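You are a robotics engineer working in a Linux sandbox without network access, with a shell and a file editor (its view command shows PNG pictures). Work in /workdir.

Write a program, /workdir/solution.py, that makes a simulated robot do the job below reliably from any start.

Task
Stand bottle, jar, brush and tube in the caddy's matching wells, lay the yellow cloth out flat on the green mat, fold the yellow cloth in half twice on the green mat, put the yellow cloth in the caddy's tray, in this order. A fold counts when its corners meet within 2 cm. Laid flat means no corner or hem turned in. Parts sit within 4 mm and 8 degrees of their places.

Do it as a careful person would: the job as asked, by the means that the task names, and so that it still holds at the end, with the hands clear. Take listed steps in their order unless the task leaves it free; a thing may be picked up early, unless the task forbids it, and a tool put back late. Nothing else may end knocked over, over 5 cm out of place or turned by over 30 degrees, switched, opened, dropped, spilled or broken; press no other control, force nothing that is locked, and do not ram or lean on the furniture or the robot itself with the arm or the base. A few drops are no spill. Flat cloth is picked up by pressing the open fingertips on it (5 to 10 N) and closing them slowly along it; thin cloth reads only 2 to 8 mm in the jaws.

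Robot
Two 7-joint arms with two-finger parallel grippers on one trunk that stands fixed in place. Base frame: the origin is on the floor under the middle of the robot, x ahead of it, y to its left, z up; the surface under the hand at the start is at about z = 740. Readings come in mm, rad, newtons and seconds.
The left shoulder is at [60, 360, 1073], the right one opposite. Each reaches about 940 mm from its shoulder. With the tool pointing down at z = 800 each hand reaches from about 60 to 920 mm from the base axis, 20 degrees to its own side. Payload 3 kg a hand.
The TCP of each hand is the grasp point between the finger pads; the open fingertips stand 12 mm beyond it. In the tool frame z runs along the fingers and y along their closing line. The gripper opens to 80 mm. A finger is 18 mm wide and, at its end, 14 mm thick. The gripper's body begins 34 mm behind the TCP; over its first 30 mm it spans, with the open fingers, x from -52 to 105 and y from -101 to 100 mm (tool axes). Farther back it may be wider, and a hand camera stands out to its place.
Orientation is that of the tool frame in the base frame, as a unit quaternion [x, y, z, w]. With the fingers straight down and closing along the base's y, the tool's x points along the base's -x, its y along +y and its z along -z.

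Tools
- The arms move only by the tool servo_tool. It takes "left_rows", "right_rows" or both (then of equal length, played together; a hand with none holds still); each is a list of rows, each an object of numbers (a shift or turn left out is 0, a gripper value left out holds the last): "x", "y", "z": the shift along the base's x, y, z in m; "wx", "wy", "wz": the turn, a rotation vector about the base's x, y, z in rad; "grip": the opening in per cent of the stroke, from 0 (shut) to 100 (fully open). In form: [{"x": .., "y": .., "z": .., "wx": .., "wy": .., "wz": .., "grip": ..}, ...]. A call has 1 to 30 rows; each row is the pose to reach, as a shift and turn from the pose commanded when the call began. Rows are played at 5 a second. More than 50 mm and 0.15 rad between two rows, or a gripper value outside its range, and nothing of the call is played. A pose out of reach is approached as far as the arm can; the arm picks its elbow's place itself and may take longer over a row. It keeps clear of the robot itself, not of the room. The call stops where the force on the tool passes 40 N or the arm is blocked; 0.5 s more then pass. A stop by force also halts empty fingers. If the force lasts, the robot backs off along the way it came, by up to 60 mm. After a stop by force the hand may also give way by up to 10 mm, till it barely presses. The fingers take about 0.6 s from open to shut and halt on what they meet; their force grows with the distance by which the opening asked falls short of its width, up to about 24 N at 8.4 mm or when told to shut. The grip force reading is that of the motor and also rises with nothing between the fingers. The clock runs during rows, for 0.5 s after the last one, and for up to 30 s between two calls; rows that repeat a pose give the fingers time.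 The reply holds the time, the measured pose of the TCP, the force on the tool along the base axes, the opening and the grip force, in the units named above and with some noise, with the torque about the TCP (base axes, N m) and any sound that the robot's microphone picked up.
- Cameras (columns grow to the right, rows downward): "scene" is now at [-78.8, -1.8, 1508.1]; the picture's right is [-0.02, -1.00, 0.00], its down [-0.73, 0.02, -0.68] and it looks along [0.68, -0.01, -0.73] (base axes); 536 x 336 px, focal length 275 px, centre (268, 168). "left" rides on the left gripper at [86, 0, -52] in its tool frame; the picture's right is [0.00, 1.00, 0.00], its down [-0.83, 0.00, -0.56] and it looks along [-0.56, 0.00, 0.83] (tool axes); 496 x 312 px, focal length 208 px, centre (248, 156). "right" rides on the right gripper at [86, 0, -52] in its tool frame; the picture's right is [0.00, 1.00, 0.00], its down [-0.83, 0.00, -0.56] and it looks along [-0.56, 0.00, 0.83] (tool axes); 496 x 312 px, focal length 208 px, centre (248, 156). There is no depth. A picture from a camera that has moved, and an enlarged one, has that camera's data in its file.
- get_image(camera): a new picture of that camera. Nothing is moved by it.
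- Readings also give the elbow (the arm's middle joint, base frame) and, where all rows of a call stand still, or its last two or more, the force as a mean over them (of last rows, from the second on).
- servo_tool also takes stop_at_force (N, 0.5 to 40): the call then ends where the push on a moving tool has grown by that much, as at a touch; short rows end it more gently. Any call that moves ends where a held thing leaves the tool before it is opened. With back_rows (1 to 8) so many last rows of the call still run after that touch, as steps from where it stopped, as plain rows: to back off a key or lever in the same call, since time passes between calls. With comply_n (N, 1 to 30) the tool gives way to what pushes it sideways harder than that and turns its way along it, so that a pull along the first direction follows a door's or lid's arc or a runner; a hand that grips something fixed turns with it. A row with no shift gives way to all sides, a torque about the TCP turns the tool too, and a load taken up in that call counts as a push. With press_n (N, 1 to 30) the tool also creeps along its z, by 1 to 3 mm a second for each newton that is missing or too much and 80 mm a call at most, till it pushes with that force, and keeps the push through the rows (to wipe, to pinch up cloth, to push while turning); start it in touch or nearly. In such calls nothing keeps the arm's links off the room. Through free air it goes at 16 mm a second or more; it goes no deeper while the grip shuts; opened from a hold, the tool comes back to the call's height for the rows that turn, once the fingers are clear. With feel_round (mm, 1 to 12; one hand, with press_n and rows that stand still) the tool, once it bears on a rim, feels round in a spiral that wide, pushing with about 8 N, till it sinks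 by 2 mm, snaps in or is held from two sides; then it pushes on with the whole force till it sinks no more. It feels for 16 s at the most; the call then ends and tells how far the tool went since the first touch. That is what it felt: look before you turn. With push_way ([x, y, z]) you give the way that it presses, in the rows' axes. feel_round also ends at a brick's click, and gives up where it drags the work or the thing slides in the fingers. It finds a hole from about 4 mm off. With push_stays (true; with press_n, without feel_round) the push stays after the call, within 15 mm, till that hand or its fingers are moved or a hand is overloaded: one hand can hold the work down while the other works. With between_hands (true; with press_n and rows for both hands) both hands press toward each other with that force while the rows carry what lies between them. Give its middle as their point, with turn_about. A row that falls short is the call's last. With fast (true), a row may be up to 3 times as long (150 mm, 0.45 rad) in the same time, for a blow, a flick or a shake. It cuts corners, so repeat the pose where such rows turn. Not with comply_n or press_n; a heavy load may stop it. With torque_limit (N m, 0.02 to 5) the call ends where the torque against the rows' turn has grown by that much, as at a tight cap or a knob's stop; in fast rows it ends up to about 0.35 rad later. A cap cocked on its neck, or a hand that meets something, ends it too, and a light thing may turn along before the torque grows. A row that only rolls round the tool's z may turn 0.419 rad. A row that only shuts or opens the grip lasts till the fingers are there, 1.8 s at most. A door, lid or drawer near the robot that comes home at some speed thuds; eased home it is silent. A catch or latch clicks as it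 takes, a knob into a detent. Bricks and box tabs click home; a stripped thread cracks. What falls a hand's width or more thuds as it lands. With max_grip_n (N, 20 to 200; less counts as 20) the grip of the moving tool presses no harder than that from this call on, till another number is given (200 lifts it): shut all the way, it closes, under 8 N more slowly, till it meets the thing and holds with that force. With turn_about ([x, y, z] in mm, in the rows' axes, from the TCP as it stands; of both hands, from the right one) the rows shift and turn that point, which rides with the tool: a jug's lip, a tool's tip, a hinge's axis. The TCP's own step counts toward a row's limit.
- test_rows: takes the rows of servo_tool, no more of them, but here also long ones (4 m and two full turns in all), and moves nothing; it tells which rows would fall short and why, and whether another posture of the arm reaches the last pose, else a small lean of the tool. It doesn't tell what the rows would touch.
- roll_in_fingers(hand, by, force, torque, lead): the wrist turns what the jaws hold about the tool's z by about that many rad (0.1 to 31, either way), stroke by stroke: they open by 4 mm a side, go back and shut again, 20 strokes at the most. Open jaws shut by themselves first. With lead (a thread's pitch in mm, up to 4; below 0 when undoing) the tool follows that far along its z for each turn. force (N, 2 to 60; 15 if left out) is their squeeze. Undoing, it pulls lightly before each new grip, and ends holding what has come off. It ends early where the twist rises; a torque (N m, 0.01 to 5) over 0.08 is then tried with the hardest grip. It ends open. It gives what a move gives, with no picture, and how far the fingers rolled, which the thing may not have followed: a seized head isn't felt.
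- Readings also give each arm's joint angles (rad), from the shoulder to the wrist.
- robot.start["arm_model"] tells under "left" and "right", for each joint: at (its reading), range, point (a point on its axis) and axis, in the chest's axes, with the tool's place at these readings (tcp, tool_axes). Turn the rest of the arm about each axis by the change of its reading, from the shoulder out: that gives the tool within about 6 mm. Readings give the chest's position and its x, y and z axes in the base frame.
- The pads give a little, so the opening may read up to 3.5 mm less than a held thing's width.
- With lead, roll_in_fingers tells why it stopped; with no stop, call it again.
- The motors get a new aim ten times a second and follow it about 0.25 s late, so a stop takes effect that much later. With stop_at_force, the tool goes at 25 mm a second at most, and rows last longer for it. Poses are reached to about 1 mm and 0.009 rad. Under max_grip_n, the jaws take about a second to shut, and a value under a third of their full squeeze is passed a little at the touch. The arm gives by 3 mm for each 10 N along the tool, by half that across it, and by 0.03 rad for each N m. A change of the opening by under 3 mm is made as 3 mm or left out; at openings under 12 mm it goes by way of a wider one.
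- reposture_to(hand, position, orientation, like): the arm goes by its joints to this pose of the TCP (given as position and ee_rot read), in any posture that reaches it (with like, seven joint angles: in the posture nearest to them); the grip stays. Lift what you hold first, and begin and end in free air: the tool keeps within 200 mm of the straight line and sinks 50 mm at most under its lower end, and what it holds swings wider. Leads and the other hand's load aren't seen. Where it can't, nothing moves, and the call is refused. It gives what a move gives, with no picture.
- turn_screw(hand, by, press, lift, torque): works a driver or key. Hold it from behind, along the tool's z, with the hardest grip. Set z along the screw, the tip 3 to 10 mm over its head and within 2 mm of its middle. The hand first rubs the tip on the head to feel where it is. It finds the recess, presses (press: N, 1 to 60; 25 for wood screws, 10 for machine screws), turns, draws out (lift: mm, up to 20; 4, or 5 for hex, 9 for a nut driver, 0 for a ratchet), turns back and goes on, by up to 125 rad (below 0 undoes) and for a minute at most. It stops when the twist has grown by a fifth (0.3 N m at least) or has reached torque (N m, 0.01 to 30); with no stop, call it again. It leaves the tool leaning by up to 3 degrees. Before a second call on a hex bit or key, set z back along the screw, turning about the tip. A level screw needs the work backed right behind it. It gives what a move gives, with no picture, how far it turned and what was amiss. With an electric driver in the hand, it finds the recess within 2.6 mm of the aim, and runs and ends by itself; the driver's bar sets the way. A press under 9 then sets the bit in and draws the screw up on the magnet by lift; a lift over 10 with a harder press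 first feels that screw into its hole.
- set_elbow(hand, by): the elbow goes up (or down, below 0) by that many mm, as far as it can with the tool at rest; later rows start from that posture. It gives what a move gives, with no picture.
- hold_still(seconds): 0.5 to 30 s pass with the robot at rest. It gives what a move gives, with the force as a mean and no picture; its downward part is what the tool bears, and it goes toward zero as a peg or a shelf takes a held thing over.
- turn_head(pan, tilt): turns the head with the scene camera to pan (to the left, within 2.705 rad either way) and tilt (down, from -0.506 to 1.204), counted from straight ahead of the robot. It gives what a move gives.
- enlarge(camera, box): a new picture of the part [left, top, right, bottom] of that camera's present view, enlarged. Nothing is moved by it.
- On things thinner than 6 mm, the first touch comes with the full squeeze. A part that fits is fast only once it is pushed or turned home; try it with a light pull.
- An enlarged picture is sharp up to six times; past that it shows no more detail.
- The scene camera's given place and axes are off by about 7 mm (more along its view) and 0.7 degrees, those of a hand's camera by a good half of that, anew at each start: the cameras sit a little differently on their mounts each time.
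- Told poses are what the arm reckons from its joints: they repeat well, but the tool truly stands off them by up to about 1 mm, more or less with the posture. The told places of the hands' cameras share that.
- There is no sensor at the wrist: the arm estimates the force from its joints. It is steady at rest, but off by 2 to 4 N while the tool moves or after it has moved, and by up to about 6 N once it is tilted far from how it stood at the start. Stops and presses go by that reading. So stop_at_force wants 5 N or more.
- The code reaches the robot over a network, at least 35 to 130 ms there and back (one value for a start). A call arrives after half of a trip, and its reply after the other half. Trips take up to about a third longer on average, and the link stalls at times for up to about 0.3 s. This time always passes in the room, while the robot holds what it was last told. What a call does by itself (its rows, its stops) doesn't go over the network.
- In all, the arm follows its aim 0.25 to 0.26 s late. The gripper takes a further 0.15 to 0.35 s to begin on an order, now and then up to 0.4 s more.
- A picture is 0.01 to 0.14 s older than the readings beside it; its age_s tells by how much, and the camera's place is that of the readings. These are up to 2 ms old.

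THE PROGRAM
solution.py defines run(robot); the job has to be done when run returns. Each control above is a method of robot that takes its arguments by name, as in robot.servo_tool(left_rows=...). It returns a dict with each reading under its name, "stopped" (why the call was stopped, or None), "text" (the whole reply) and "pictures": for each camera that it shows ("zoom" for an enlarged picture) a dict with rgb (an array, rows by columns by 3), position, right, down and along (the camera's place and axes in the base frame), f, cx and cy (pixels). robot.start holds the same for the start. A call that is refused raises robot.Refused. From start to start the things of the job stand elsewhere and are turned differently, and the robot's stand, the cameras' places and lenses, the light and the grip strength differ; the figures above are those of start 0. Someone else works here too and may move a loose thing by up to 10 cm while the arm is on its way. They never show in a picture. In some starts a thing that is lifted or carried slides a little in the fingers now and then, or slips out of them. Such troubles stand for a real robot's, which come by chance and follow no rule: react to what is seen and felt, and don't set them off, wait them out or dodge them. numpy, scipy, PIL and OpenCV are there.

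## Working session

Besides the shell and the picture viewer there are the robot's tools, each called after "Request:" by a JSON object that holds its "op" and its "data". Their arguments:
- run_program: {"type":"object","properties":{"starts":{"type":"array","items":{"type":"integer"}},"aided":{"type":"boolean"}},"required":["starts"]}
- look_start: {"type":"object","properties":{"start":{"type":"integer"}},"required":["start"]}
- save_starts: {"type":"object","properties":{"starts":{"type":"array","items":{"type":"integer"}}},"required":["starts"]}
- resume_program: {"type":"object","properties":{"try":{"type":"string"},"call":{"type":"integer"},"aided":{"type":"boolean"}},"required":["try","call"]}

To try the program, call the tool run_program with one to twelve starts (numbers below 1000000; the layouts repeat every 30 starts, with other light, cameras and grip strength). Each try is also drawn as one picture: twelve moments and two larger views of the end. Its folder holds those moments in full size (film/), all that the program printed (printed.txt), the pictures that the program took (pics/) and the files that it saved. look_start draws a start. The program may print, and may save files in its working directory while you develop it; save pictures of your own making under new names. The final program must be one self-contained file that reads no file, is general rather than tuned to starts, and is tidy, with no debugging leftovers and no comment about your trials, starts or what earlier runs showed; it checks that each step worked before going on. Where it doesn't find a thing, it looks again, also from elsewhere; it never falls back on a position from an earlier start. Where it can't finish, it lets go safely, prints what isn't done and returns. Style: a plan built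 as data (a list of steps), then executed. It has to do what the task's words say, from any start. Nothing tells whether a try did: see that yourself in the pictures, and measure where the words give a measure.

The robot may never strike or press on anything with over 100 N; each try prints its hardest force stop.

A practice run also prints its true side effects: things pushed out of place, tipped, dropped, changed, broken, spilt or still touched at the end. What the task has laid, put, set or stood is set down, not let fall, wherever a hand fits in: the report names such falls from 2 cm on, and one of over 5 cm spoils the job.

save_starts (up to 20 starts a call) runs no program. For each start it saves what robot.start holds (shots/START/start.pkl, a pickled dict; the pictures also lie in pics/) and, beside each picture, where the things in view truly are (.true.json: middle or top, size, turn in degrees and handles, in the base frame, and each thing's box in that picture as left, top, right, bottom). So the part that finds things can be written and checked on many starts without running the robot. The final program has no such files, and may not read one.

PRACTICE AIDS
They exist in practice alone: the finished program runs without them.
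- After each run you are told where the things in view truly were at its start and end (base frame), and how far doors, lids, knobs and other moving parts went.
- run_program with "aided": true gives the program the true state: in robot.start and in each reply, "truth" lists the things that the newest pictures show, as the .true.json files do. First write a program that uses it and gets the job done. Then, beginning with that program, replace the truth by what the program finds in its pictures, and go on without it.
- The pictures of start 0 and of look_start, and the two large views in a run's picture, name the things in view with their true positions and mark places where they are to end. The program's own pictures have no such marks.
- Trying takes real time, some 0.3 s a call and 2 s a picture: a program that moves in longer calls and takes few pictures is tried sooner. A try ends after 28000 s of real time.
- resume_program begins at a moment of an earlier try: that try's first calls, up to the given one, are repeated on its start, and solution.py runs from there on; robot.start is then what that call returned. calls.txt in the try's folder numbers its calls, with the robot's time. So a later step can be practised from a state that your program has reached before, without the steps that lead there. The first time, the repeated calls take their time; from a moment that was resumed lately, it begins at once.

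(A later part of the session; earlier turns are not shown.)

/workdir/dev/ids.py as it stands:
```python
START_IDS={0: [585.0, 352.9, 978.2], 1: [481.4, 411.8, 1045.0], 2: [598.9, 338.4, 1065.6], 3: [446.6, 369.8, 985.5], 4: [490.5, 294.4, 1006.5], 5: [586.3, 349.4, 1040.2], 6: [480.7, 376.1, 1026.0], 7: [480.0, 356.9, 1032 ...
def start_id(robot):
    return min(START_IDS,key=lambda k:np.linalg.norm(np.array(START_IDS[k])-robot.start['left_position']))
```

```bash
cd /workdir; cat src/60_fold.py; cat src/90_run.py
```

```text
# ---------------------------------------------------------------- spreading, folding and putting away the cloth

# Ways of the hands across the mat, as (v, height).
FLICK = [(-70, 300), (5, 300), (80, 300), (60, 290), (20, 170), (-30, 125), (-70, 90), (-105, 55)]
UP_OVER_THE_EDGE = [(-260, 90), (-215, 72), (-150, 50), (-45, 22)]
OVER_THE_EDGE = [(-235, 290), (-235, 110)]
ACROSS_AND_BACK = [(-215, 75), (-150, 55), (0, 70), (70, 65), (45, 90), (-10, 65), (-40, 22)]
MOST_THROWS = 5
LEAST_LACK = 8.0
BACK_DEPTH, BACK_GAP = 28.0, 10.0
INTO_THE_TRAY = [(175, 36), (145, 52), (70, 52), (10, 34), (-42, 26)]


class Folding(Holding):
    """All edges are laid towards the mat's near side, with the left hand at the caddy's end."""

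    def __init__(self, bench):
        super().__init__(bench)
        self.cloth = None
        self.throws, self.last = 0, None

    def lane(self, u):
        return Frame(self.bench.mat.at(u, 0), self.bench.mat.angle)

    def survey(self):
        """Looks for the cloth from above the mat, and from further along it where it does not show whole."""
        mat, sights = self.bench.mat, []
        self.bench.park(LEFT) if self.arms.span() > 320 else self.bench.park(*HANDS)
        for u, v in ((-130, -150), (-330, -150), (70, -120), (-130, -20), (-330, 0)):
            self.bench.travel({RIGHT: reaching(RIGHT, pose(mat.at(u, v, 330), mat.angle + np.pi / 2))})
            self.arms.unwind(RIGHT)
            with suppress(Setback):
                rough = Silhouette(self.cameras.look(RIGHT), mat.origin, 700)
                margins = rough.outline + 30 * unit(rough.outline - rough.middle)
                sights.append(Silhouette(self.cameras.look(RIGHT, margins), rough.middle, 300))
                if sights[-1].is_border.all():
                    break
        if not sights:
            raise Setback("the cloth is not in sight")
        self.cloth = max(sights, key=lambda cloth: (cloth.is_border.all(), cloth.area))
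        true_cloth(mat, "survey"); shape(self)  #D
        return self.cloth

    def edge(self, outward):
        """The tips at both ends of the edge that faces that way, each for its hand."""
        outline = self.cloth.outline
        return {hand: outline[np.argmax(outline @ (outward + SIDEWAYS[hand] * across(outward)))] for hand in HANDS}

    def is_whole(self, tips):
        """Whether the tips are the clean corners of a straight edge of full length."""
        edge = edge_between(tips)
        try:
            corners = np.array([self.cloth.corner(-edge.v, SIDEWAYS[hand] * edge.u) for hand in HANDS])
        except Setback:
            return False
        line = np.linspace(*corners, 15)[2:-2]
        is_straight = self.cloth.covers(line + 24 * edge.v).all() and not self.cloth.covers(line - 26 * edge.v).any()
        if self.cloth.area > 0.85 * SIDE ** 2:
            with suppress(Setback):
                square = self.cloth.quadrilateral()
                nearest = np.argmin(np.linalg.norm(square - corners[:, None], axis=2), axis=1)
                log(" square gaps", self.cloth.gaps(square[nearest]))  #D
                if self.cloth.gaps(square[nearest]).max() > 14:
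                    return False
        log(" whole", apart(*corners), self.cloth.gaps(corners), is_straight)  #D
        return is_straight and -48 < apart(*corners) - SIDE < 25 and self.cloth.gaps(corners).max() < 11

    def take_hem(self):
        """Pinches up the hem at some way from a corner, if it can where the cloth lies single."""
        choices = self.cloth.hem_pinches() + self.cloth.inner_pinches()
        pinches = list(islice(filter(None, (self.fitted(RIGHT, pinch) for pinch in choices)), 5))
        for number, pinch in enumerate(pinches):
            for deeper in (0, 18):
                pinch = replace(pinch, point=pinch.point - deeper * pinch.outward)
                self.bench.travel({RIGHT: reaching(RIGHT, pinch.pose(80))}, {RIGHT: pinch.opening})
                if not self.pinch({RIGHT: pinch}):
                    if self.arms.width(RIGHT) < SINGLE_PLEAT[1] or number >= min(3, len(pinches) - 1):
                        return
                    self.release(RIGHT)
                    break
        raise Setback("the cloth could not be pinched up")

    def trail_lowest_corner(self):
        """Lets the cloth hang from the right hand and draws its lowest corner out on the mat."""
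        start, top = self.arms.position(RIGHT), self.bench.mat.at(-270, 70, 420)
        self.held[RIGHT].lean = 0.0
        self.carry({RIGHT: [level(start, TABLE + 300), level(start, TABLE + 420)]})
        self.held[RIGHT].yaw = np.pi / 2
        self.carry({RIGHT: [top]})
        self.arms.rest(1.0)
        self.cameras.look("scene"); true_cloth(self.bench.mat, "hang")  #D
        self.carry({RIGHT: [top - way * LEFTWARD - drop * UP for way, drop in ((0, 60), (50, 110), (170, 205), (335, 290))]})
        return top - 100 * LEFTWARD

    def trail_next_corner(self):
        """Draws the cloth away from the robot between both hands, so that a corner next to the left one trails."""
        lane = Frame(self.bench.mat.at(-276, -136) + 170 * LEFTWARD, heading(-LEFTWARD))
        self.held[LEFT].yaw, self.held[LEFT].lean = -np.pi / 2, 0.0
        self.carry({hand: [self.arms.position(hand) + rise * UP, lane.at(u, 40, 300)]
                    for hand, rise, u in ((LEFT, 150, 0), (RIGHT, 60, 250))})
        span = self.stretch(420) - 10
        self.cameras.look("scene"); true_cloth(self.bench.mat, "curtain")  #D
        self.carry({hand: [lane.at(u, v, height) for v, height in ((0, 260), (30, 200), (160, 140))]
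                    for hand, u in ((LEFT, 0), (RIGHT, span))})
        self.held[LEFT].lean = 0.45
        self.carry({LEFT: [lane.at(0, 262, 48)], RIGHT: [lane.at(span, 262, 25)]})
        self.release(RIGHT)
        return lane.at(170, 90)

    def find_an_edge(self):
        """Ends with two neighbouring corners of the crumpled cloth in the hands."""
        self.take_hem()
        self.take_tip(LEFT, self.trail_lowest_corner(), LEFTWARD)
        self.take_tip(RIGHT, self.trail_next_corner(), -AHEAD)

    def hang(self, frame):
        """Lets the cloth hang taut between the hands, and gives their distance."""
        self.swing_round(frame)
        return self.stretch(280) - 6

    def trail_side(self):
        """Draws the held edge towards the caddy, so that the side at the right hand trails along the near side."""
        mat = self.bench.mat

        def station(u, turn, span):
            return Frame(mat.at(u, -138) - span / 2 * towards(mat.angle - turn), mat.angle - turn)

        span = self.hang(station(80, 0.7, 230))
        self.arms.rest(1.0)
        self.cameras.look("scene"); true_cloth(self.bench.mat, "preside")  #D
        self.lead([(station(u, turn, span), height)
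                   for u, turn, height in ((55, 0.75, 240), (-60, 1.1, 130), (-165, 1.5, 45), (-208, 1.62, 20))], span, 25)
        self.unpinch()

    def throw_flat(self, tips):
        """Takes an edge, swings the opposite one out and lets the cloth settle."""
        lane = self.lane(-125)
        self.take_edge(tips)
        span = self.hang(Frame(lane.at(0, -50), lane.angle))
        self.flick(abreast(lane, span, FLICK))
        self.carry(abreast(lane, span, [(-122, 20)]), step=20)
        self.unpinch()

    def turn_over(self, tips):
        """Draws the cloth up over the table's edge with its other face on top, and lays the held end back on it."""
        lane = self.lane(-130)
        self.take_edge(tips)
        span = self.hang(Frame(lane.at(0, -120), lane.angle))
        self.carry(abreast(lane, span, OVER_THE_EDGE))
        self.carry(abreast(lane, span, ACROSS_AND_BACK), step=25)
        self.unpinch()

    def smooth_across(self, outward, shares):
        """Strokes the cloth out along lines that run like the edge which faces that way, wherever it is too narrow."""
        edge, cloth = edge_between(self.edge(outward)), self.cloth
        extent, steps = edge.local(cloth.outline)[:, 1].max(), np.arange(-80.0, SIDE + 80)
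        for share in shares:
            line = Frame(edge.at(0, 38 + share * (extent - 76)), edge.angle)
            tracks = [steps[cloth.covers(line.at(steps, v))] for v in (-26, 0, 26)]
            left, right = np.array([track[[0, -1]] for track in tracks if len(track) > 100]).T
            lack = SIDE - (right - left).min()
            log(" line", share, left, right, lack)  #D
            if lack > LEAST_LACK:
                for hand, here, there in ((LEFT, left, right), (RIGHT, right, left)):
                    sign = SIDEWAYS[hand]
                    start = sign * ((sign * here).min() - 60)
                    end = sign * min((sign * here).max() + lack + 4, (sign * here).min() + 60)
                    anchors = [line.at(there[1] + sign * inset, v) for v in (0, -40, -80) for inset in (35, 65, 95, 125)]
                    with suppress(Setback):
                        self.stroke(hand, line, start, end, [p for p in anchors if cloth.covers(circle(p, 15)).all()])

    def smooth(self):
        log("ACT iron")  #D
        self.bench.park(RIGHT)
        self.smooth_across(-self.bench.mat.v, (0, 0.5, 1))
        self.smooth_across(-self.bench.mat.u, (0,))

    def spread(self):
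        log("ACT spread")  #D
        self.find_an_edge()
        self.trail_side()
        self.throws = 0

    def throw_near_edge(self):
        log("ACT near")  #D
        self.throw_flat(self.edge(-self.bench.mat.v))

    def throw_side(self):
        log("ACT side")  #D
        self.throw_flat(self.edge(-self.bench.mat.u))

    def throw_turned_over(self):
        """Brings the far corners near with their other face on top, where they can be stroked out."""
        log("ACT flip")  #D
        self.turn_over(self.edge(-self.bench.mat.v))
        self.survey()
        self.bench.park(RIGHT)
        self.smooth_across(-self.bench.mat.v, (0,))
        self.survey()
        self.throw_near_edge()

    def has_far_corner_turned_in(self):
        with suppress(Setback):
            return self.cloth.gaps(self.corners(self.cloth)[2:]).max() > 13
        return True

    def next_move(self):
        """What brings the cloth nearer to lying flat, from how it lies and what was done last."""
        openness = self.cloth.area / SIDE ** 2
        if self.last in (self.throw_near_edge, self.throw_side, self.throw_turned_over) and openness > 0.7:
            return self.smooth
        if self.throws >= MOST_THROWS:
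            return self.spread
        if self.last == self.smooth and openness > 0.8:
            is_stuck = self.has_far_corner_turned_in() and self.throws % 2
            return self.throw_turned_over if is_stuck else self.throw_side
        if openness > 0.4 and self.is_whole(self.edge(-self.bench.mat.v)):
            return self.throw_near_edge
        return self.spread

    def lay_out(self):
        move, self.last = self.next_move(), None
        self.throws += 1 if move != self.smooth else 0
        move()
        self.last = move

    def corners(self, cloth):
        """The corners, from the near one at the caddy's end on, counterclockwise."""
        corners = cloth.quadrilateral()
        return np.roll(corners, -np.argmin(corners @ (self.bench.mat.u + self.bench.mat.v)), 0)

    def crease(self, grasp, quarter_turns):
        """The frame of a line that halves the cloth, and the pinches on its ends."""
        corners = np.roll(self.corners(self.cloth), quarter_turns, 0)
        ends = {LEFT: (corners[0] + corners[3]) / 2, RIGHT: (corners[1] + corners[2]) / 2}
        return edge_between(ends), {hand: grasp.pinch(hand, edge_between(ends), ends[hand]) for hand in HANDS}

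    def fold(self, grasp, quarter_turns):
        """Lifts the crease, so that the halves hang back to back, and draws them up over the table's edge together."""
        lane = self.lane(-161)
        crease, pinches = self.crease(grasp, quarter_turns)

        def aim(hand, pinch, attempt):
            cloth = self.look(hand, pinch.point, 200)
            corners = [cloth.corner(sign * crease.v, SIDEWAYS[hand] * crease.u) for sign in (-1, 1)]
            return replace(grasp.pinch(hand, crease, np.mean(corners, 0)), opening=grasp.opening + 3 * attempt)

        self.throws, self.last = MOST_THROWS, None
        self.take(pinches, 160, aim, widths=grasp.widths)
        span = self.arms.span()
        self.carry({hand: [level(self.arms.position(hand), TABLE + 175)] for hand in HANDS}, step=20)
        self.cameras.look("scene"); true_cloth(self.bench.mat, "lifted")  #D
        self.lead(arc(self.held_edge(), Frame(lane.at(0, UP_OVER_THE_EDGE[0][0]), lane.angle), 175), span, 15, grasp.carried)
        self.cameras.look("scene"); true_cloth(self.bench.mat, "preedge")  #D
        self.carry(abreast(lane, span, UP_OVER_THE_EDGE), step=20)
        self.cameras.look("scene"); true_cloth(self.bench.mat, "drawn")  #D
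        self.wipe_off(lane.v)

    def take_back(self):
        """Holds the packet down with one finger, and sweeps its back up against it with the other."""
        def astride_back(cloth, attempt=0):
            _, _, right, left = self.corners(cloth)
            back = Frame((left + right) / 2, heading(right - left))
            depth = BACK_DEPTH + 3 * attempt
            return Pinch(back.at(0, (BACK_GAP - depth) / 2), back.v, depth + BACK_GAP, back.angle)

        def aim(hand, pinch, attempt):
            self.arms.shift([hand], -45 * towards(pinch.yaw))
            return astride_back(self.look(hand, pinch.point, 200), attempt)

        self.take({RIGHT: astride_back(self.cloth)}, 170, aim, self.scoop, (DOUBLE_PLEAT[0], STROKE))

    def put_away(self):
        """Takes the packet by its back, turns it on the mat and draws it over the rim into the tray."""
        self.bench.survey_caddy()
        self.bench.park(LEFT)
        self.take_back()
        tray, held, start = self.bench.caddy, self.held[RIGHT], self.arms.position(RIGHT)
        turn = arc(Frame(start - 50 * held.outward, held.yaw), Frame(tray.at(240, -8), tray.angle + np.pi / 2), 28)
        self.arms.move({RIGHT: [reaching(RIGHT, pose(frame.at(0, 50, height), frame.angle)) for frame, height in turn]},
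                       step=15, gently=True)
        self.cameras.look("scene"); true_cloth(self.bench.mat, "turned")  #D
        held.yaw, held.lean, held.outward = turn[-1][0].angle, 0.0, -tray.u
        self.carry({RIGHT: [tray.at(u, -8, height) for u, height in INTO_THE_TRAY]}, step=15)
        self.cameras.look("scene"); true_cloth(self.bench.mat, "drawn")  #D
        self.wipe_off(-tray.u, 20)

    def expect(self, length, width, slack):
        """Looks whether the cloth lies on the mat as a rectangle of that size, and gives its corners."""
        corners = self.survey().quadrilateral()
        sides = np.sort(np.linalg.norm(corners - np.roll(corners, 1, 0), axis=1))
        if np.abs(sides - [width, width, length, length]).max() > slack:
            raise Setback(f"the sides of the cloth measure {', '.join(f'{side:.0f}' for side in sides)} mm")
        if self.cloth.strays(corners) > slack - 2:
            raise Setback("a hem of the cloth is out of line")
        if not self.bench.is_over_mat(corners, 12):
            raise Setback("the cloth does not lie wholly on the mat")
        return corners

    def check_flat(self):
        corners = self.expect(SIDE, SIDE, 16)
        tips = np.array([self.cloth.tip(corner - self.cloth.middle) for corner in corners])
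        gaps, sharpness = self.cloth.gaps(corners), self.cloth.sharpness(tips)
        log(" sharp", sharpness * 100)  #D
        if ((gaps > 15) | (sharpness < np.where(gaps > 9, 0.66, 0.645))).any():
            raise Setback("a corner of the cloth is turned in")
        if self.cloth.area < 0.97 * SIDE ** 2:
            raise Setback("the cloth lies in pleats")
        self.fitted_together(self.crease(LONG_CREASE, 0)[1])

    def check_half(self):
        self.survey(); close_ups(self, RIGHT, 0); close_ups(self, RIGHT, 1)  #D
        self.expect(SIDE, SIDE / 2, 24)
        self.fitted_together(self.crease(SHORT_CREASE, 1)[1])

    def check_quarter(self):
        self.expect(SIDE / 2, SIDE / 2, 28)
        close_ups(self, RIGHT, 1)  #D

    def check_put_away(self):
        tray = self.bench.caddy
        self.bench.park(*HANDS)
        self.bench.travel({LEFT: pose(tray.at(0, -20, 240), tray.angle + np.pi / 2)})
        rough = Silhouette(self.cameras.look(LEFT), tray.origin, 300, height=FLOOR + 4)
        margins = rough.outline + 30 * unit(rough.outline - rough.middle)
        self.cloth = Silhouette(self.cameras.look(LEFT, margins), rough.middle, 300, height=FLOOR + 4)
        true_cloth(tray, "intray"); shape(self); self.cameras.look(LEFT, circle(self.cloth.tip(tray.u - tray.v), 45)); self.cameras.look(LEFT, circle(self.cloth.tip(tray.u + tray.v), 45))  #D
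        if np.abs(tray.local(self.cloth.outline)).max() > TRAY_HALF:
            raise Setback("the cloth does not lie within the tray")


# ---------------------------------------------------------------- the plan

TIME_LIMIT = 3000.0


@dataclass
class Step:
    """Both act and check raise a Setback where something is amiss."""
    name: str
    act: Callable
    check: Callable
    tries: int
    builds_on_last: bool = False


def make_plan(bench, stowing, folding):
    return [
        Step("find the mat, the caddy and the items", bench.look_round, bench.survey_caddy, 4),
        *[Step(f"stand the {item.name} in its well", partial(stowing.stand, item), partial(stowing.check, item),
               tries=12, builds_on_last=item is not ITEMS[0]) for item in ITEMS],
        Step("find the cloth", bench.survey_mat, folding.survey, 3),
        Step("lay the cloth out flat on the mat", folding.lay_out, folding.check_flat, 120),
        Step("fold the cloth in half", partial(folding.fold, LONG_CREASE, 0), folding.check_half, 10, builds_on_last=True),
        Step("fold the cloth in half again", partial(folding.fold, SHORT_CREASE, 1), folding.check_quarter, 8, builds_on_last=True),
        Step("put the cloth in the tray", folding.put_away, folding.check_put_away, 6, builds_on_last=True),
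        Step("leave all items in their wells", stowing.restore, partial(stowing.check, ITEMS[-1]), 6),
    ]


def succeeds(robot, name, *actions):
    try:
        for action in actions:
            action()
    except (Setback, robot.Refused) as trouble:
        setback(name, trouble)  #D
        return False
    return True


def execute(robot, plan, arms, recover):
    """Works through the plan. After a setback it goes back to the last step whose result is still there."""
    index = 0
    while index < len(plan) and plan[index].tries > 0 and arms.readings["time"] < TIME_LIMIT:
        step = plan[index]
        step.tries -= 1
        if succeeds(robot, step.name, step.act):
            if succeeds(robot, step.name, step.check):
                done(step.name, arms)  #D
                index += 1
                continue
        else:
            succeeds(robot, "let go", recover)
            if not step.builds_on_last and succeeds(robot, step.name, step.check):
                index += 1
                continue
        while plan[index].builds_on_last and not succeeds(robot, plan[index - 1].name, plan[index - 1].check):
            index -= 1
    return plan[index:]


def run(robot):
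    robot = prepare(robot)  #D
    bench = Bench(robot)
    stowing, folding = Stowing(bench), Folding(bench)
    plan = make_plan(bench, stowing, folding)
    plan = trimmed(plan, bench, folding)  #D
    left_over = execute(robot, plan, bench.arms, folding.let_go)
    succeeds(robot, "let go", folding.let_go)
    print("Not done: " + "; ".join(step.name for step in left_over) if left_over else "All is done.")
```

```bash
cd /workdir; cat src/40_shape.py
```

```text
# ---------------------------------------------------------------- the cloth's outline

SIDE = 292.0
HEM_INSET = 4.0
SIDEWAYS = {LEFT: -1.0, RIGHT: 1.0}


def across(direction):
    return np.cross(UP, direction)


@dataclass
class Pinch:
    """Where the jaws close on the cloth, the way out of it from there, and how the hand stands for that."""
    point: np.ndarray
    outward: np.ndarray
    opening: float
    yaw: float
    lean: float = 0.0

    def pose(self, height, point=None):
        return pose(level(self.point if point is None else point, TABLE + height), self.yaw, self.lean, self.yaw)


@dataclass(frozen=True)
class Grasp:
    """How both hands take the corners of an edge. The slant turns their pleats from along the edge out of it."""
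    slant: float
    inset: float        # from the sides
    depths: tuple       # from the edge, of the left and the right hand
    opening: float
    leans: tuple        # of the left and the right hand, apart
    more_lean: tuple = (0.0, 0.0)
    widths: tuple = (0.7, 5.5)  # that the jaws read on a tidy pleat

    @property
    def carried(self):
        """The grasp as it is while the hands turn about each other."""
        return replace(self, leans=np.add(self.leans, self.more_lean))

    def pinch(self, hand, edge, corner, deeper=0.0):
        """The edge is a frame with u from the left corner to the right one. The hand's camera stands outside."""
        sideways, index = SIDEWAYS[hand] * edge.u, HANDS.index(hand)
        outward = np.sin(self.slant) * sideways - np.cos(self.slant) * edge.v
        yaw = heading(np.sin(self.slant) * edge.v - np.cos(self.slant) * sideways)
        point = corner - (self.inset + deeper * np.tan(self.slant)) * sideways + (self.depths[index] + deeper) * edge.v
        return Pinch(point, outward, self.opening + deeper, yaw, self.leans[index])


class Silhouette:
    """The yellow cloth as one picture shows it, redrawn on the table."""

    def __init__(self, view, near, half=520, cell=1.0, height=2.0):
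        self.grid, self.height = Grid(Frame(near, 0.0), half, cell), height
        points = self.grid.points(height)
        red, blue = view.tones[..., 1], view.tones[..., 2]
        yellow = view.sample(np.where(red < 0.55, red - blue, 0) * (1 - view.hidden), points) > 0.6
        self.mask = ndimage.binary_fill_holes(largest_patch(ndimage.binary_opening(yellow, np.ones((3, 3)))))
        self.area = self.mask.sum() * cell ** 2
        if self.area < 400:
            raise Setback("the cloth is not in sight")
        contours, _ = cv2.findContours(self.mask.astype(np.uint8), cv2.RETR_EXTERNAL, cv2.CHAIN_APPROX_NONE)
        cells = max(contours, key=len)[:, 0]
        self.outline = self.grid.place(cells, height)
        self.is_border = ndimage.binary_erosion(view.shows(points), iterations=4)[cells[:, 1], cells[:, 0]]
        self.inside = points[self.mask]
        self.middle = self.inside.mean(0)

    def covers(self, points):
        cells = (self.grid.frame.local(points) - self.grid.steps[0]) / self.grid.cell
        return ndimage.map_coordinates(self.mask, [cells[..., 1], cells[..., 0]], order=0)

    def tip(self, direction):
        """The point of the outline that lies farthest that way."""
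        index = np.argmax(self.outline @ direction)
        if not self.is_border[index]:
            raise Setback("the end of the cloth is out of sight")
        return self.outline[index]

    def corner(self, outward, sideways):
        """Where the two edges that face these ways meet, from their last centimetres."""
        tip = self.tip(outward + sideways)
        along, aside = (self.outline - tip) @ outward, (self.outline - tip) @ sideways
        front = along[(aside < -6) & (aside > -36) & (along > -25) & self.is_border]
        side = aside[(along < -6) & (along > -36) & (aside > -25) & self.is_border]
        if min(len(front), len(side)) < 5:
            raise Setback("a corner of the cloth is out of shape")
        return tip + np.percentile(front, 60) * outward + np.percentile(side, 60) * sideways

    def sharpness(self, points):
        """How much of the ground around each point is bare: a half on an edge, three quarters on a corner."""
        disc = np.vstack([circle(np.zeros(3), radius) for radius in (8, 16, 24, 32)])
        return 1 - self.covers(points[:, None] + disc).mean(1)

    def hem_pinches(self, opening=42.0, offset=66.0):
        """Pinches on the outline, some way clockwise from its tips; first those by sharp tips near the right arm."""
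        sharpness = ndimage.gaussian_filter1d(self.sharpness(self.outline), 2, mode="wrap")
        peaks = sharpness == ndimage.maximum_filter1d(sharpness, int(60 / self.grid.cell), mode="wrap")
        ranked = []
        for index in np.flatnonzero(peaks):
            onward = np.roll(self.outline, -index, 0)
            stretch = onward[:1 + np.argmax(np.linalg.norm(onward - self.outline[index], axis=1) > offset)]
            ring = circle(stretch[-1], 22)
            if len(stretch) > 20 and 0.2 < self.covers(ring).mean() < 0.8:
                outward = unit(stretch[-1] - ring[self.covers(ring)].mean(0))
                bend = np.abs((stretch - stretch[0]) @ across(unit(stretch[-1] - stretch[0]))).max()
                pinch = Pinch(stretch[-1] - HEM_INSET * outward, outward, opening, heading(outward) % np.pi - np.pi / 2)
                ranked.append((sharpness[index] - bend / 150 - apart(pinch.point, SHOULDER[RIGHT]) / 1500, pinch))
        return [pinch for _, pinch in sorted(ranked, key=lambda entry: -entry[0])]

    def inner_pinches(self, opening=42.0):
        """Pinches well within the outline, in all directions; first those near the right arm."""
        depth = ndimage.distance_transform_edt(self.mask)[self.mask] * self.grid.cell
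        points = self.inside[depth > min(25, depth.max() - 5)]
        points = points[np.argsort(np.linalg.norm(points - SHOULDER[RIGHT], axis=1))[::len(points) // 6 + 1]]
        return [Pinch(point, across(towards(yaw)), opening, yaw)
                for point in points for yaw in bearing(RIGHT, point) + np.array([0.0, 0.8, -0.8, 1.6])]

    def corner_pinch(self, tip, opening, overlap):
        """A pinch astride the tip, as near to it as each finger finds so much cloth to stand on."""
        outward = unit(tip - self.inside[np.linalg.norm(self.inside - tip, axis=1) < 55].mean(0))
        sideways = np.arange(-45.0, 46.0)
        for depth in np.arange(20, opening / 2 + overlap + 16):
            chord = sideways[self.covers(tip - depth * outward + sideways[:, None] * across(outward))]
            if len(chord) >= opening + 2 * overlap:
                break
        middle = np.clip(chord.mean(), -8, 8) if len(chord) else 0.0
        return Pinch(tip - depth * outward + middle * across(outward), outward, opening, heading(-outward))

    def quadrilateral(self):
        """The corners, counterclockwise, in which four straight lines along the outline meet."""
        outline = self.outline[:, :2]
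        corners = cv2.boxPoints(cv2.minAreaRect(outline.astype(np.float32))).astype(float)
        corners = corners[np.argsort([heading(corner - self.middle[:2]) for corner in corners])]
        for reach in (30, 10):
            lines = []
            for a, b in zip(corners, np.roll(corners, -1, 0)):
                along, off = turned(outline - a, -heading(b - a)).T
                near = outline[(np.abs(along / apart(a, b) - 0.5) < 0.36) & (np.abs(off) < reach)]
                if len(near) < 20:
                    raise Setback("the cloth has no four straight edges")
                dx, dy, x, y = cv2.fitLine(near.astype(np.float32), cv2.DIST_HUBER, 0, 0.01, 0.01).ravel()
                lines.append(np.cross([x, y, 1], [x + dx, y + dy, 1]))
            meetings = np.cross(np.roll(lines, 1, 0), lines)
            corners = meetings[:, :2] / meetings[:, 2:]
        return np.c_[corners, np.full(4, TABLE + self.height)]

    def strays(self, corners):
        """How far the outline strays from the quadrilateral."""
        polygon = corners[:, :2].astype(np.float32)
        return max(abs(cv2.pointPolygonTest(polygon, (float(x), float(y)), True)) for x, y, _ in self.outline[::3])

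    def gaps(self, corners):
        """How far the outline stays from each corner."""
        return np.linalg.norm(self.outline - corners[:, None], axis=2).min(1)
```

```bash
cd /workdir; cat src/20_see.py
```

```text
# ---------------------------------------------------------------- the things and how they look

# A tone gives the three figures of View.tones in the shade and in the light, and their spread.
GREEN = (-1.1, -0.55, -0.18), (-0.8, -0.55, -0.18), (0.75, 0.17, 0.15)
SLATE = (-0.55, -0.06, 0.08), (-0.35, -0.06, 0.08), (0.2, 0.04, 0.04)
BLUE = (-1.4, -0.3, 0.36), (-0.6, -0.44, 0.52), (0.45, 0.09, 0.09)
MILKY = (-0.9, -0.015, 0.0), (0.15, -0.01, 0.03), (0.25, 0.03, 0.03)
AMBER = (-1.6, 0.22, -0.18), (-0.85, 0.39, -0.7), (0.35, 0.06, 0.09)
CHARCOAL = (-1.9, 0.0, 0.05), (-1.0, -0.03, 0.07), (0.25, 0.045, 0.045)
RED = (-1.5, 0.85, 0.04), (-0.7, 1.0, -0.05), (0.4, 0.22, 0.1)
BRISTLE = (-2.0, 0.16, -0.17), (-1.0, 0.17, -0.18), (0.3, 0.06, 0.07)
PALE_BLUE = (-1.0, -0.28, 0.17), (0.05, -0.22, 0.15), (0.3, 0.06, 0.04)
WHITE = (-0.5, -0.03, 0.04), (0.25, -0.01, 0.03), (0.2, 0.03, 0.03)

FLOOR, RIM = 4.0, 22.0
TRAY_HALF = 108.5
CADDY_MIDDLE, CADDY_HALF = (0.0, 35.0), (110.0, 145.0)
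LEAST_SCORE, GOOD_SCORE = 0.045, 0.17
ROUND = np.linspace(0, 2 * np.pi, 48, endpoint=False)


@dataclass(frozen=True)
class Item:
    """A round thing. Heights count from its foot; its well is given in the tray's frame."""
    name: str
    parts: tuple        # (lower height, upper height, radius, tone), the most telling part first
    grip_height: float
    side_grips: tuple   # the heights at which it can be gripped while it lies
    sway: float         # let go with this tilt, it settles upright
    well: tuple
    well_radius: float
    well_score: float   # what its top scores at least when it stands in its well

    @property
    def height(self):
        return max(part[1] for part in self.parts)

    @property
    def radius(self):
        return max(part[2] for part in self.parts)

    @property
    def top(self):
        """The item with its highest part alone."""
        return replace(self, parts=(max(self.parts, key=lambda part: part[1]),))


BOTTLE = Item("bottle", ((73, 88, 10.3, BLUE), (0, 64, 18.0, MILKY)),
              62, (54, 42, 28), 0.14, (-83.0, 145.0), 21.6, 0.36)
JAR = Item("jar", ((0, 33, 21.5, AMBER), (33, 43, 22.0, CHARCOAL)),
           40, (32, 24, 16), 0.42, (-19.2, 145.0), 25.7, 0.45)
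BRUSH = Item("brush", ((0, 43, 13.8, RED), (52, 78, 12.0, BRISTLE)),
             44, (35, 24, 14), 0.14, (41.6, 145.0), 17.7, 0.42)
TUBE = Item("tube", ((0, 23, 10.7, PALE_BLUE), (23, 57, 10.7, PALE_BLUE), (57, 69, 11.0, WHITE)),
            66, (57, 46, 32, 18), 0.05, (90.6, 145.0), 14.3, 0.28)
ITEMS = (BOTTLE, JAR, BRUSH, TUBE)


def circle(centre, radius):
    return np.asarray(centre, float) + radius * np.stack([np.cos(ROUND), np.sin(ROUND), 0 * ROUND], -1)[:, :len(centre)]


@dataclass
class Body:
    """An item where it stands or lies, and how well the pictures bear that out."""
    item: Item
    foot: np.ndarray
    axis: np.ndarray
    score: float = 1.0

    def at(self, height):
        return self.foot + height * self.axis

    @property
    def middle(self):
        return self.at(self.item.height / 2)

    @property
    def tilt(self):
        return float(np.arccos(np.clip(self.axis[2], -1, 1)))

    @property
    def stands(self):
        """Whether it stands upright on the table or the caddy's floor."""
        return self.tilt < 0.01 and self.foot[2] < TABLE + (FLOOR + RIM) / 2

    @cached_property
    def outline(self):
        turn = Rotation.from_rotvec(self.tilt * np.cross(UP, towards(heading(self.axis))))
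        return self.foot + turn.apply(np.vstack([circle(height * UP, radius)[::3]
                                                 for *ends, radius, _ in self.item.parts for height in ends]))

    @property
    def bottom(self):
        return self.outline[:, 2].min() - TABLE

    def distance(self, points):
        along = (points - self.foot) @ self.axis
        aside = np.linalg.norm(np.cross(points - self.foot, self.axis), axis=-1)
        return min(np.max([aside - radius, -along, along - min(high + 9, self.item.height)], 0).min()
                   for _, high, radius, _ in self.item.parts)

    def carried(self, start, end):
        """Where it gets to in a hand that goes from one pose to the other."""
        turn = rotation(end) * rotation(start).inv()
        return Body(self.item, end[:3] + turn.apply(self.foot - start[:3]), turn.apply(self.axis))


def best_cell(score):
    """The column and row of the highest score, and that score."""
    row, column = np.unravel_index(np.argmax(score), score.shape)
    return (column, row), float(score[row, column])


def find_mat(view):
    """The frame of the mat, with u along its length to the robot's right, and its half length and width."""
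    grid = Grid(Frame(np.array([700.0, 0.0]), 0.0), 800, 2.0)
    green = ndimage.binary_opening(view.sample(view.likeness(GREEN), grid.points(0)) > 0.1, np.ones((3, 3)))
    patch = largest_patch(ndimage.binary_closing(green, np.ones((5, 5))))
    if patch.sum() * grid.cell ** 2 < 1e5:
        raise Setback("the green mat is not in sight")
    middle, size, degrees = cv2.minAreaRect(np.argwhere(patch)[:, ::-1].astype(np.float32))
    angle = np.radians(degrees) + (np.pi / 2 if size[1] > size[0] else 0)
    return Frame(grid.place(middle), angle % np.pi - np.pi), np.sort(size)[::-1] * grid.cell / 2


def spot_caddy(view, near):
    """Roughly where the caddy's grey floor shows."""
    grid = Grid(Frame(near, 0.0), 750, 5.0)
    cell, _ = best_cell(cv2.blur(view.sample(view.likeness(SLATE), grid.points(FLOOR)), (35, 35)))
    return grid.place(cell)


def rim_lines(view, grid):
    """Thin light lines at the height of the caddy's rims."""
    points = grid.points(RIM)
    light = view.sample(np.ascontiguousarray(view.tones[..., 0]), points)
    lines = cv2.GaussianBlur(light, (0, 0), 0.6 / grid.cell) - cv2.GaussianBlur(light, (0, 0), 2.5 / grid.cell)
    return np.tanh(lines / 0.12) * ndimage.binary_erosion(view.shows(points), iterations=int(3 / grid.cell))


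def caddy_rims():
    side = np.linspace(-TRAY_HALF, TRAY_HALF, 48)
    edges = [np.c_[side, np.full(48, sign * TRAY_HALF)] for sign in (-1, 1)]
    return np.vstack(edges + [edge[:, ::-1] for edge in edges] + [circle(i.well, i.well_radius) for i in ITEMS])


def turned(points, angle):
    return points @ np.array([[np.cos(angle), np.sin(angle)], [-np.sin(angle), np.cos(angle)]])


def line_strength(lines, grid, points):
    cells = (points - grid.steps[0]) / grid.cell
    return ndimage.map_coordinates(lines, [cells[:, 1], cells[:, 0]], order=1).mean()


def climb(score, start, steps):
    simplex = np.vstack([start, start + np.diag(steps)])
    result = optimize.minimize(lambda x: -score(x), start, method="Nelder-Mead",
                               options={"initial_simplex": simplex, "xatol": 0.002, "fatol": 1e-4})
    return result.x, -result.fun


def find_caddy(view, near):
    """The frame of the caddy's tray, with v towards the wells."""
    grid, rims = Grid(Frame(near, 0.0), 400, 1.0), caddy_rims()
    lines = rim_lines(view, grid)
    broad = cv2.resize(cv2.GaussianBlur(np.maximum(lines, 0), (0, 0), 1.5), (267, 267), interpolation=cv2.INTER_AREA)
    broad -= cv2.GaussianBlur(broad, (0, 0), 3)
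    guesses = []
    for angle in np.radians(np.arange(0, 360, 1.5)):
        kernel = np.zeros((141, 141), np.float32)
        cells = np.round(turned(rims, angle) / 3 + 70).astype(int)
        np.add.at(kernel, (cells[:, 1], cells[:, 0]), 1.0)
        cell, score = best_cell(cv2.filter2D(broad, -1, kernel, borderType=cv2.BORDER_CONSTANT))
        guesses.append((score, 3.0 * cell[0] - 399, 3.0 * cell[1] - 399, angle))
    fits = [climb(lambda x: line_strength(lines, grid, turned(rims, x[2]) + x[:2]), np.array(guess[1:]), [1.5, 1.5, 0.01])
            for guess in sorted(guesses)[-6:]]
    (u, v, angle), strength = max(fits, key=lambda fit: fit[1])
    log("caddy", u, v, angle, strength)  #D
    if strength < 0.17:
        raise Setback("the caddy is not in sight")
    return Frame(grid.frame.at(u, v), wrapped(angle))


def find_well(view, item, caddy, bodies):
    """The middle of the item's well, from the rims around it that the bodies leave in sight."""
    for body in bodies:
        view.hide(body.outline)
    grid = Grid(Frame(caddy.at(*item.well), caddy.angle), 130, 0.5)
    lines = rim_lines(view, grid)
    rims = caddy_rims() - item.well
    rims = rims[np.linalg.norm(rims, axis=1) < 105]
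    shown = view.shows(grid.frame.at(*rims.T[:, None], RIM)).mean()
    start = max((np.array([u, v, 0.0]) for u in range(-8, 9) for v in range(-8, 9)),
                key=lambda x: line_strength(lines, grid, rims + x[:2]))
    fit, strength = climb(lambda x: line_strength(lines, grid, turned(rims, x[2]) + x[:2]), start, [0.5, 0.5, 0.01])
    log("well", item.name, fit, strength, shown)  #D
    if strength < 0.42 * shown:
        raise Setback(f"the well of the {item.name} is not where it was")
    return grid.frame.at(*fit[:2], FLOOR)


class Finder:
    """Finds an item in pictures by its tones and edges. A guess is the item's middle followed by its axis."""

    def __init__(self, item, views):
        self.item, self.views = item, views
        self.fits = [[np.minimum(1.5 * view.likeness(tone), 1) * (1 - view.hidden) for *_, tone in item.parts]
                     for view in views]
        self.faces, edges = [], []
        ring = circle(np.zeros(3), 1.0)
        for low, high, radius, _ in item.parts:
            face = [(radius * way + h * UP, way) for way in ring[[-8, -4, 0, 4, 8]] for h in np.linspace(low + 2, high - 2, 5)]
            edges += [(radius * way + h * UP, way, 0 * UP) for way in ring[12::24] for h in np.arange(low + 2, high, 6)]
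            for end, outward in ((0, -UP), (item.height, UP)):
                if end in (low, high):
                    face += [(share * radius * way + end * UP, outward * 2 * radius / (high - low))
                             for way in ring[::6] for share in (0.45, 0.85)]
                    edges += [(radius * way + end * UP, way, outward) for way in ring[::3]]
            self.faces.append(np.swapaxes(face, 0, 1))
        self.edges = np.swapaxes(edges, 0, 1)

    def anywhere(self, near, half):
        """The item as it stands or lies about that place."""
        rng = np.random.default_rng(0)
        low, high, *_ = self.item.parts[0]
        peaks, axes = self._peaks(near, half), unit(rng.normal(size=(6000, 3)))
        middles = (rng.choice(peaks, len(axes), p=[0.6, 0.25, 0.15]) + axes * (self.item.height - low - high) / 2
                   + rng.normal(size=axes.shape) * self.item.radius / 2.5)
        free = self._improve(np.c_[middles, axes], [5, 5, 5, 0.25, 0.25, 0.25])
        guesses = [self._upright_guesses(near, 160), self._upright_guesses(peaks[0], 30), np.r_[free.middle, UP]]
        upright = self._improve(np.vstack(guesses), [4, 4, 4, 0, 0, 0])
        log(" found", self.item.name, free.middle, round(np.degrees(free.tilt)), round(np.degrees(heading(free.axis))), free.score, "up", upright.foot, upright.score / free.score, true(self.item.name))  #D
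        return upright if upright.score > 0.88 * free.score else free

    def standing(self, foot):
        """The item, to a millimetre, by its edges alone, if it stands within a centimetre of that foot."""
        grid = Grid(Frame(foot, 0.0), 10, 0.4)
        middles = grid.points(foot[2] - TABLE + self.item.height / 2).reshape(-1, 3)
        contrast = self._shares(np.c_[middles, np.tile(UP, (len(middles), 1))])[-1]
        cell, _ = best_cell(ndimage.gaussian_filter(contrast.reshape(len(grid.steps), -1), 1.5))
        body = Body(self.item, grid.place(cell, foot[2] - TABLE), UP)
        log(" stands", self.item.name, body.middle, self._scores(np.r_[body.middle, UP][None])[0], true(self.item.name))  #D
        return replace(body, score=self._scores(np.r_[body.middle, UP][None])[0])

    def fills(self, well):
        """Whether the item shows upright in that well."""
        log(" fills", self.item.name, self._scores(self._upright_guesses(well, 5, 1.0)).max(), true(self.item.name))  #D
        return self._scores(self._upright_guesses(well, 5, 1.0)).max() > self.item.well_score

    def _upright_guesses(self, near, half, cell=5.0):
        middles = Grid(Frame(near, 0.0), half, cell).points(FLOOR + self.item.height / 2).reshape(-1, 3)
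        return np.c_[middles, np.tile(UP, (len(middles), 1))]

    def _peaks(self, near, half):
        """The three places in the room where all pictures show most of the first part's tone."""
        grid, heights = Grid(Frame(near, 0.0), half, 4.0), np.arange(8, 112, 6)
        room = np.array([cv2.GaussianBlur(sum(view.sample(fits[0], grid.points(height))
                                              for view, fits in zip(self.views, self.fits)), (0, 0), self.item.parts[0][2] / 8)
                         for height in heights])
        peaks = np.argwhere(room == ndimage.maximum_filter(room, 9))
        peaks = peaks[np.argsort(-room[tuple(peaks.T)])[:3]]
        return grid.place(peaks[:, :0:-1], heights[peaks[:, 0]])

    def _improve(self, guesses, spread):
        """Varies the best guesses less and less; gives the body of the very best one."""
        rng = np.random.default_rng(0)
        for share in 0.75 ** np.arange(10):
            best = guesses[np.argsort(-self._scores(guesses))[:24]]
            guesses = np.vstack([best, np.repeat(best, 20, 0) + share * rng.normal(0, spread, (20 * len(best), 6))])
            guesses[:, 3:] = unit(guesses[:, 3:])
        scores = self._scores(guesses)
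        middle, axis = guesses[np.argmax(scores)].reshape(2, 3)
        return Body(self.item, middle - self.item.height / 2 * axis, axis, scores.max())

    def _scores(self, guesses):
        middles, axes = guesses[:, :3], guesses[:, 3:]
        telling, *others, edges = self._shares(guesses)
        bottoms = (middles[:, 2] - TABLE - np.abs(axes[:, 2]) * self.item.height / 2
                   - np.hypot(axes[:, 0], axes[:, 1]) * self.item.radius)
        resting = np.exp(-np.abs(bottoms - np.clip(bottoms, -6, RIM + 4)) / 20)
        return (telling + 0.2) ** 0.7 * np.prod(np.add(others, 0.2), 0) ** 0.5 * edges ** 1.5 * resting

    def _shares(self, guesses):
        sums = sum(self._evidence(view, fits, guesses[:, :3], guesses[:, 3:]) for view, fits in zip(self.views, self.fits))
        return sums[:, 0] / (sums[:, 1] + 1e-6)

    def _evidence(self, view, fits, middles, axes):
        """For each part's tone and for the edges: what speaks for each guess in one picture, and how much could."""
        feet, eye = (middles - self.item.height / 2 * axes)[:, None], unit(view.position - middles)
        side = unit(np.cross(axes, eye))
        frames = np.stack([np.cross(side, axes), side, axes], 1)
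        facing = (frames @ eye[..., None])[..., 0]
        evidence = []
        for (points, normals), fit in zip(self.faces, fits):
            weights, points = np.maximum(facing @ normals.T, 0), feet + points @ frames
            evidence.append((weights * view.sample(fit, points), weights * (0.3 + 0.7 * view.shows(points))))
        points, sideways, endways = self.edges
        weights, points = (facing @ sideways.T) * (facing @ endways.T) <= 0, feet + points @ frames
        step = max(1.0, 1.3 * np.linalg.norm(view.position - middles[0]) / view.focal) * unit(sideways + endways) @ frames
        change = (view.sample(view.tones, points + step) - view.sample(view.tones, points - step)) * [1, 2, 2]
        contrast, shown = np.minimum(np.linalg.norm(change, axis=-1), 1) ** 0.5, view.shows(points)
        evidence.append((weights * shown * contrast, weights * (0.3 + 0.7 * shown)))
        return np.array([np.sum(pair, -1) for pair in evidence])
```

```bash
cd /workdir; cat dev/build.sh; cat dev/x_cloth.py; ls dev; cat dev/debug.py 2>/dev/null | head -150
```

```text
#!/bin/bash
# dev/build.sh [extra.py]: dev build (with logging);  dev/build.sh final : clean build
cd /workdir
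if [ "$1" = final ]; then cat src/*.py | grep -v '#D$' > solution.py
else cat src/*.py dev/dbg.py dev/ids.py "$@" > solution.py; fi
python -m py_compile solution.py
TIME_LIMIT=1000; LOOPS=3
air.py
arms.py
base0.py
build.sh
callof.py
chain.py
dbg.py
ed.py
f1.py
f2.py
f3.py
f4.py
first.py
hand.py
ids.py
ik.py
last.sh
lay.py
lib1.py
lib2.py
mock.py
mock_script.py
mock_script_full.py
mock_script_iron.py
off.py
old
pads.py
pushed.py
px.py
sets.py
sheet.py
si.py
stub.py
sum.py
throws.py
tucks.py
tz.py
vc.py
vo.py
vs.py
vt.py
vv.py
x_clamp.py
x_cloth.py
x_data.py
x_drop.py
x_flat.py
x_fold2.py
x_gap.py
x_iron.py
x_items.py
x_lib.py
x_pinch.py
x_reach.py
x_rub.py
x_shake.py
x_tray.py
x_unfold.py
```

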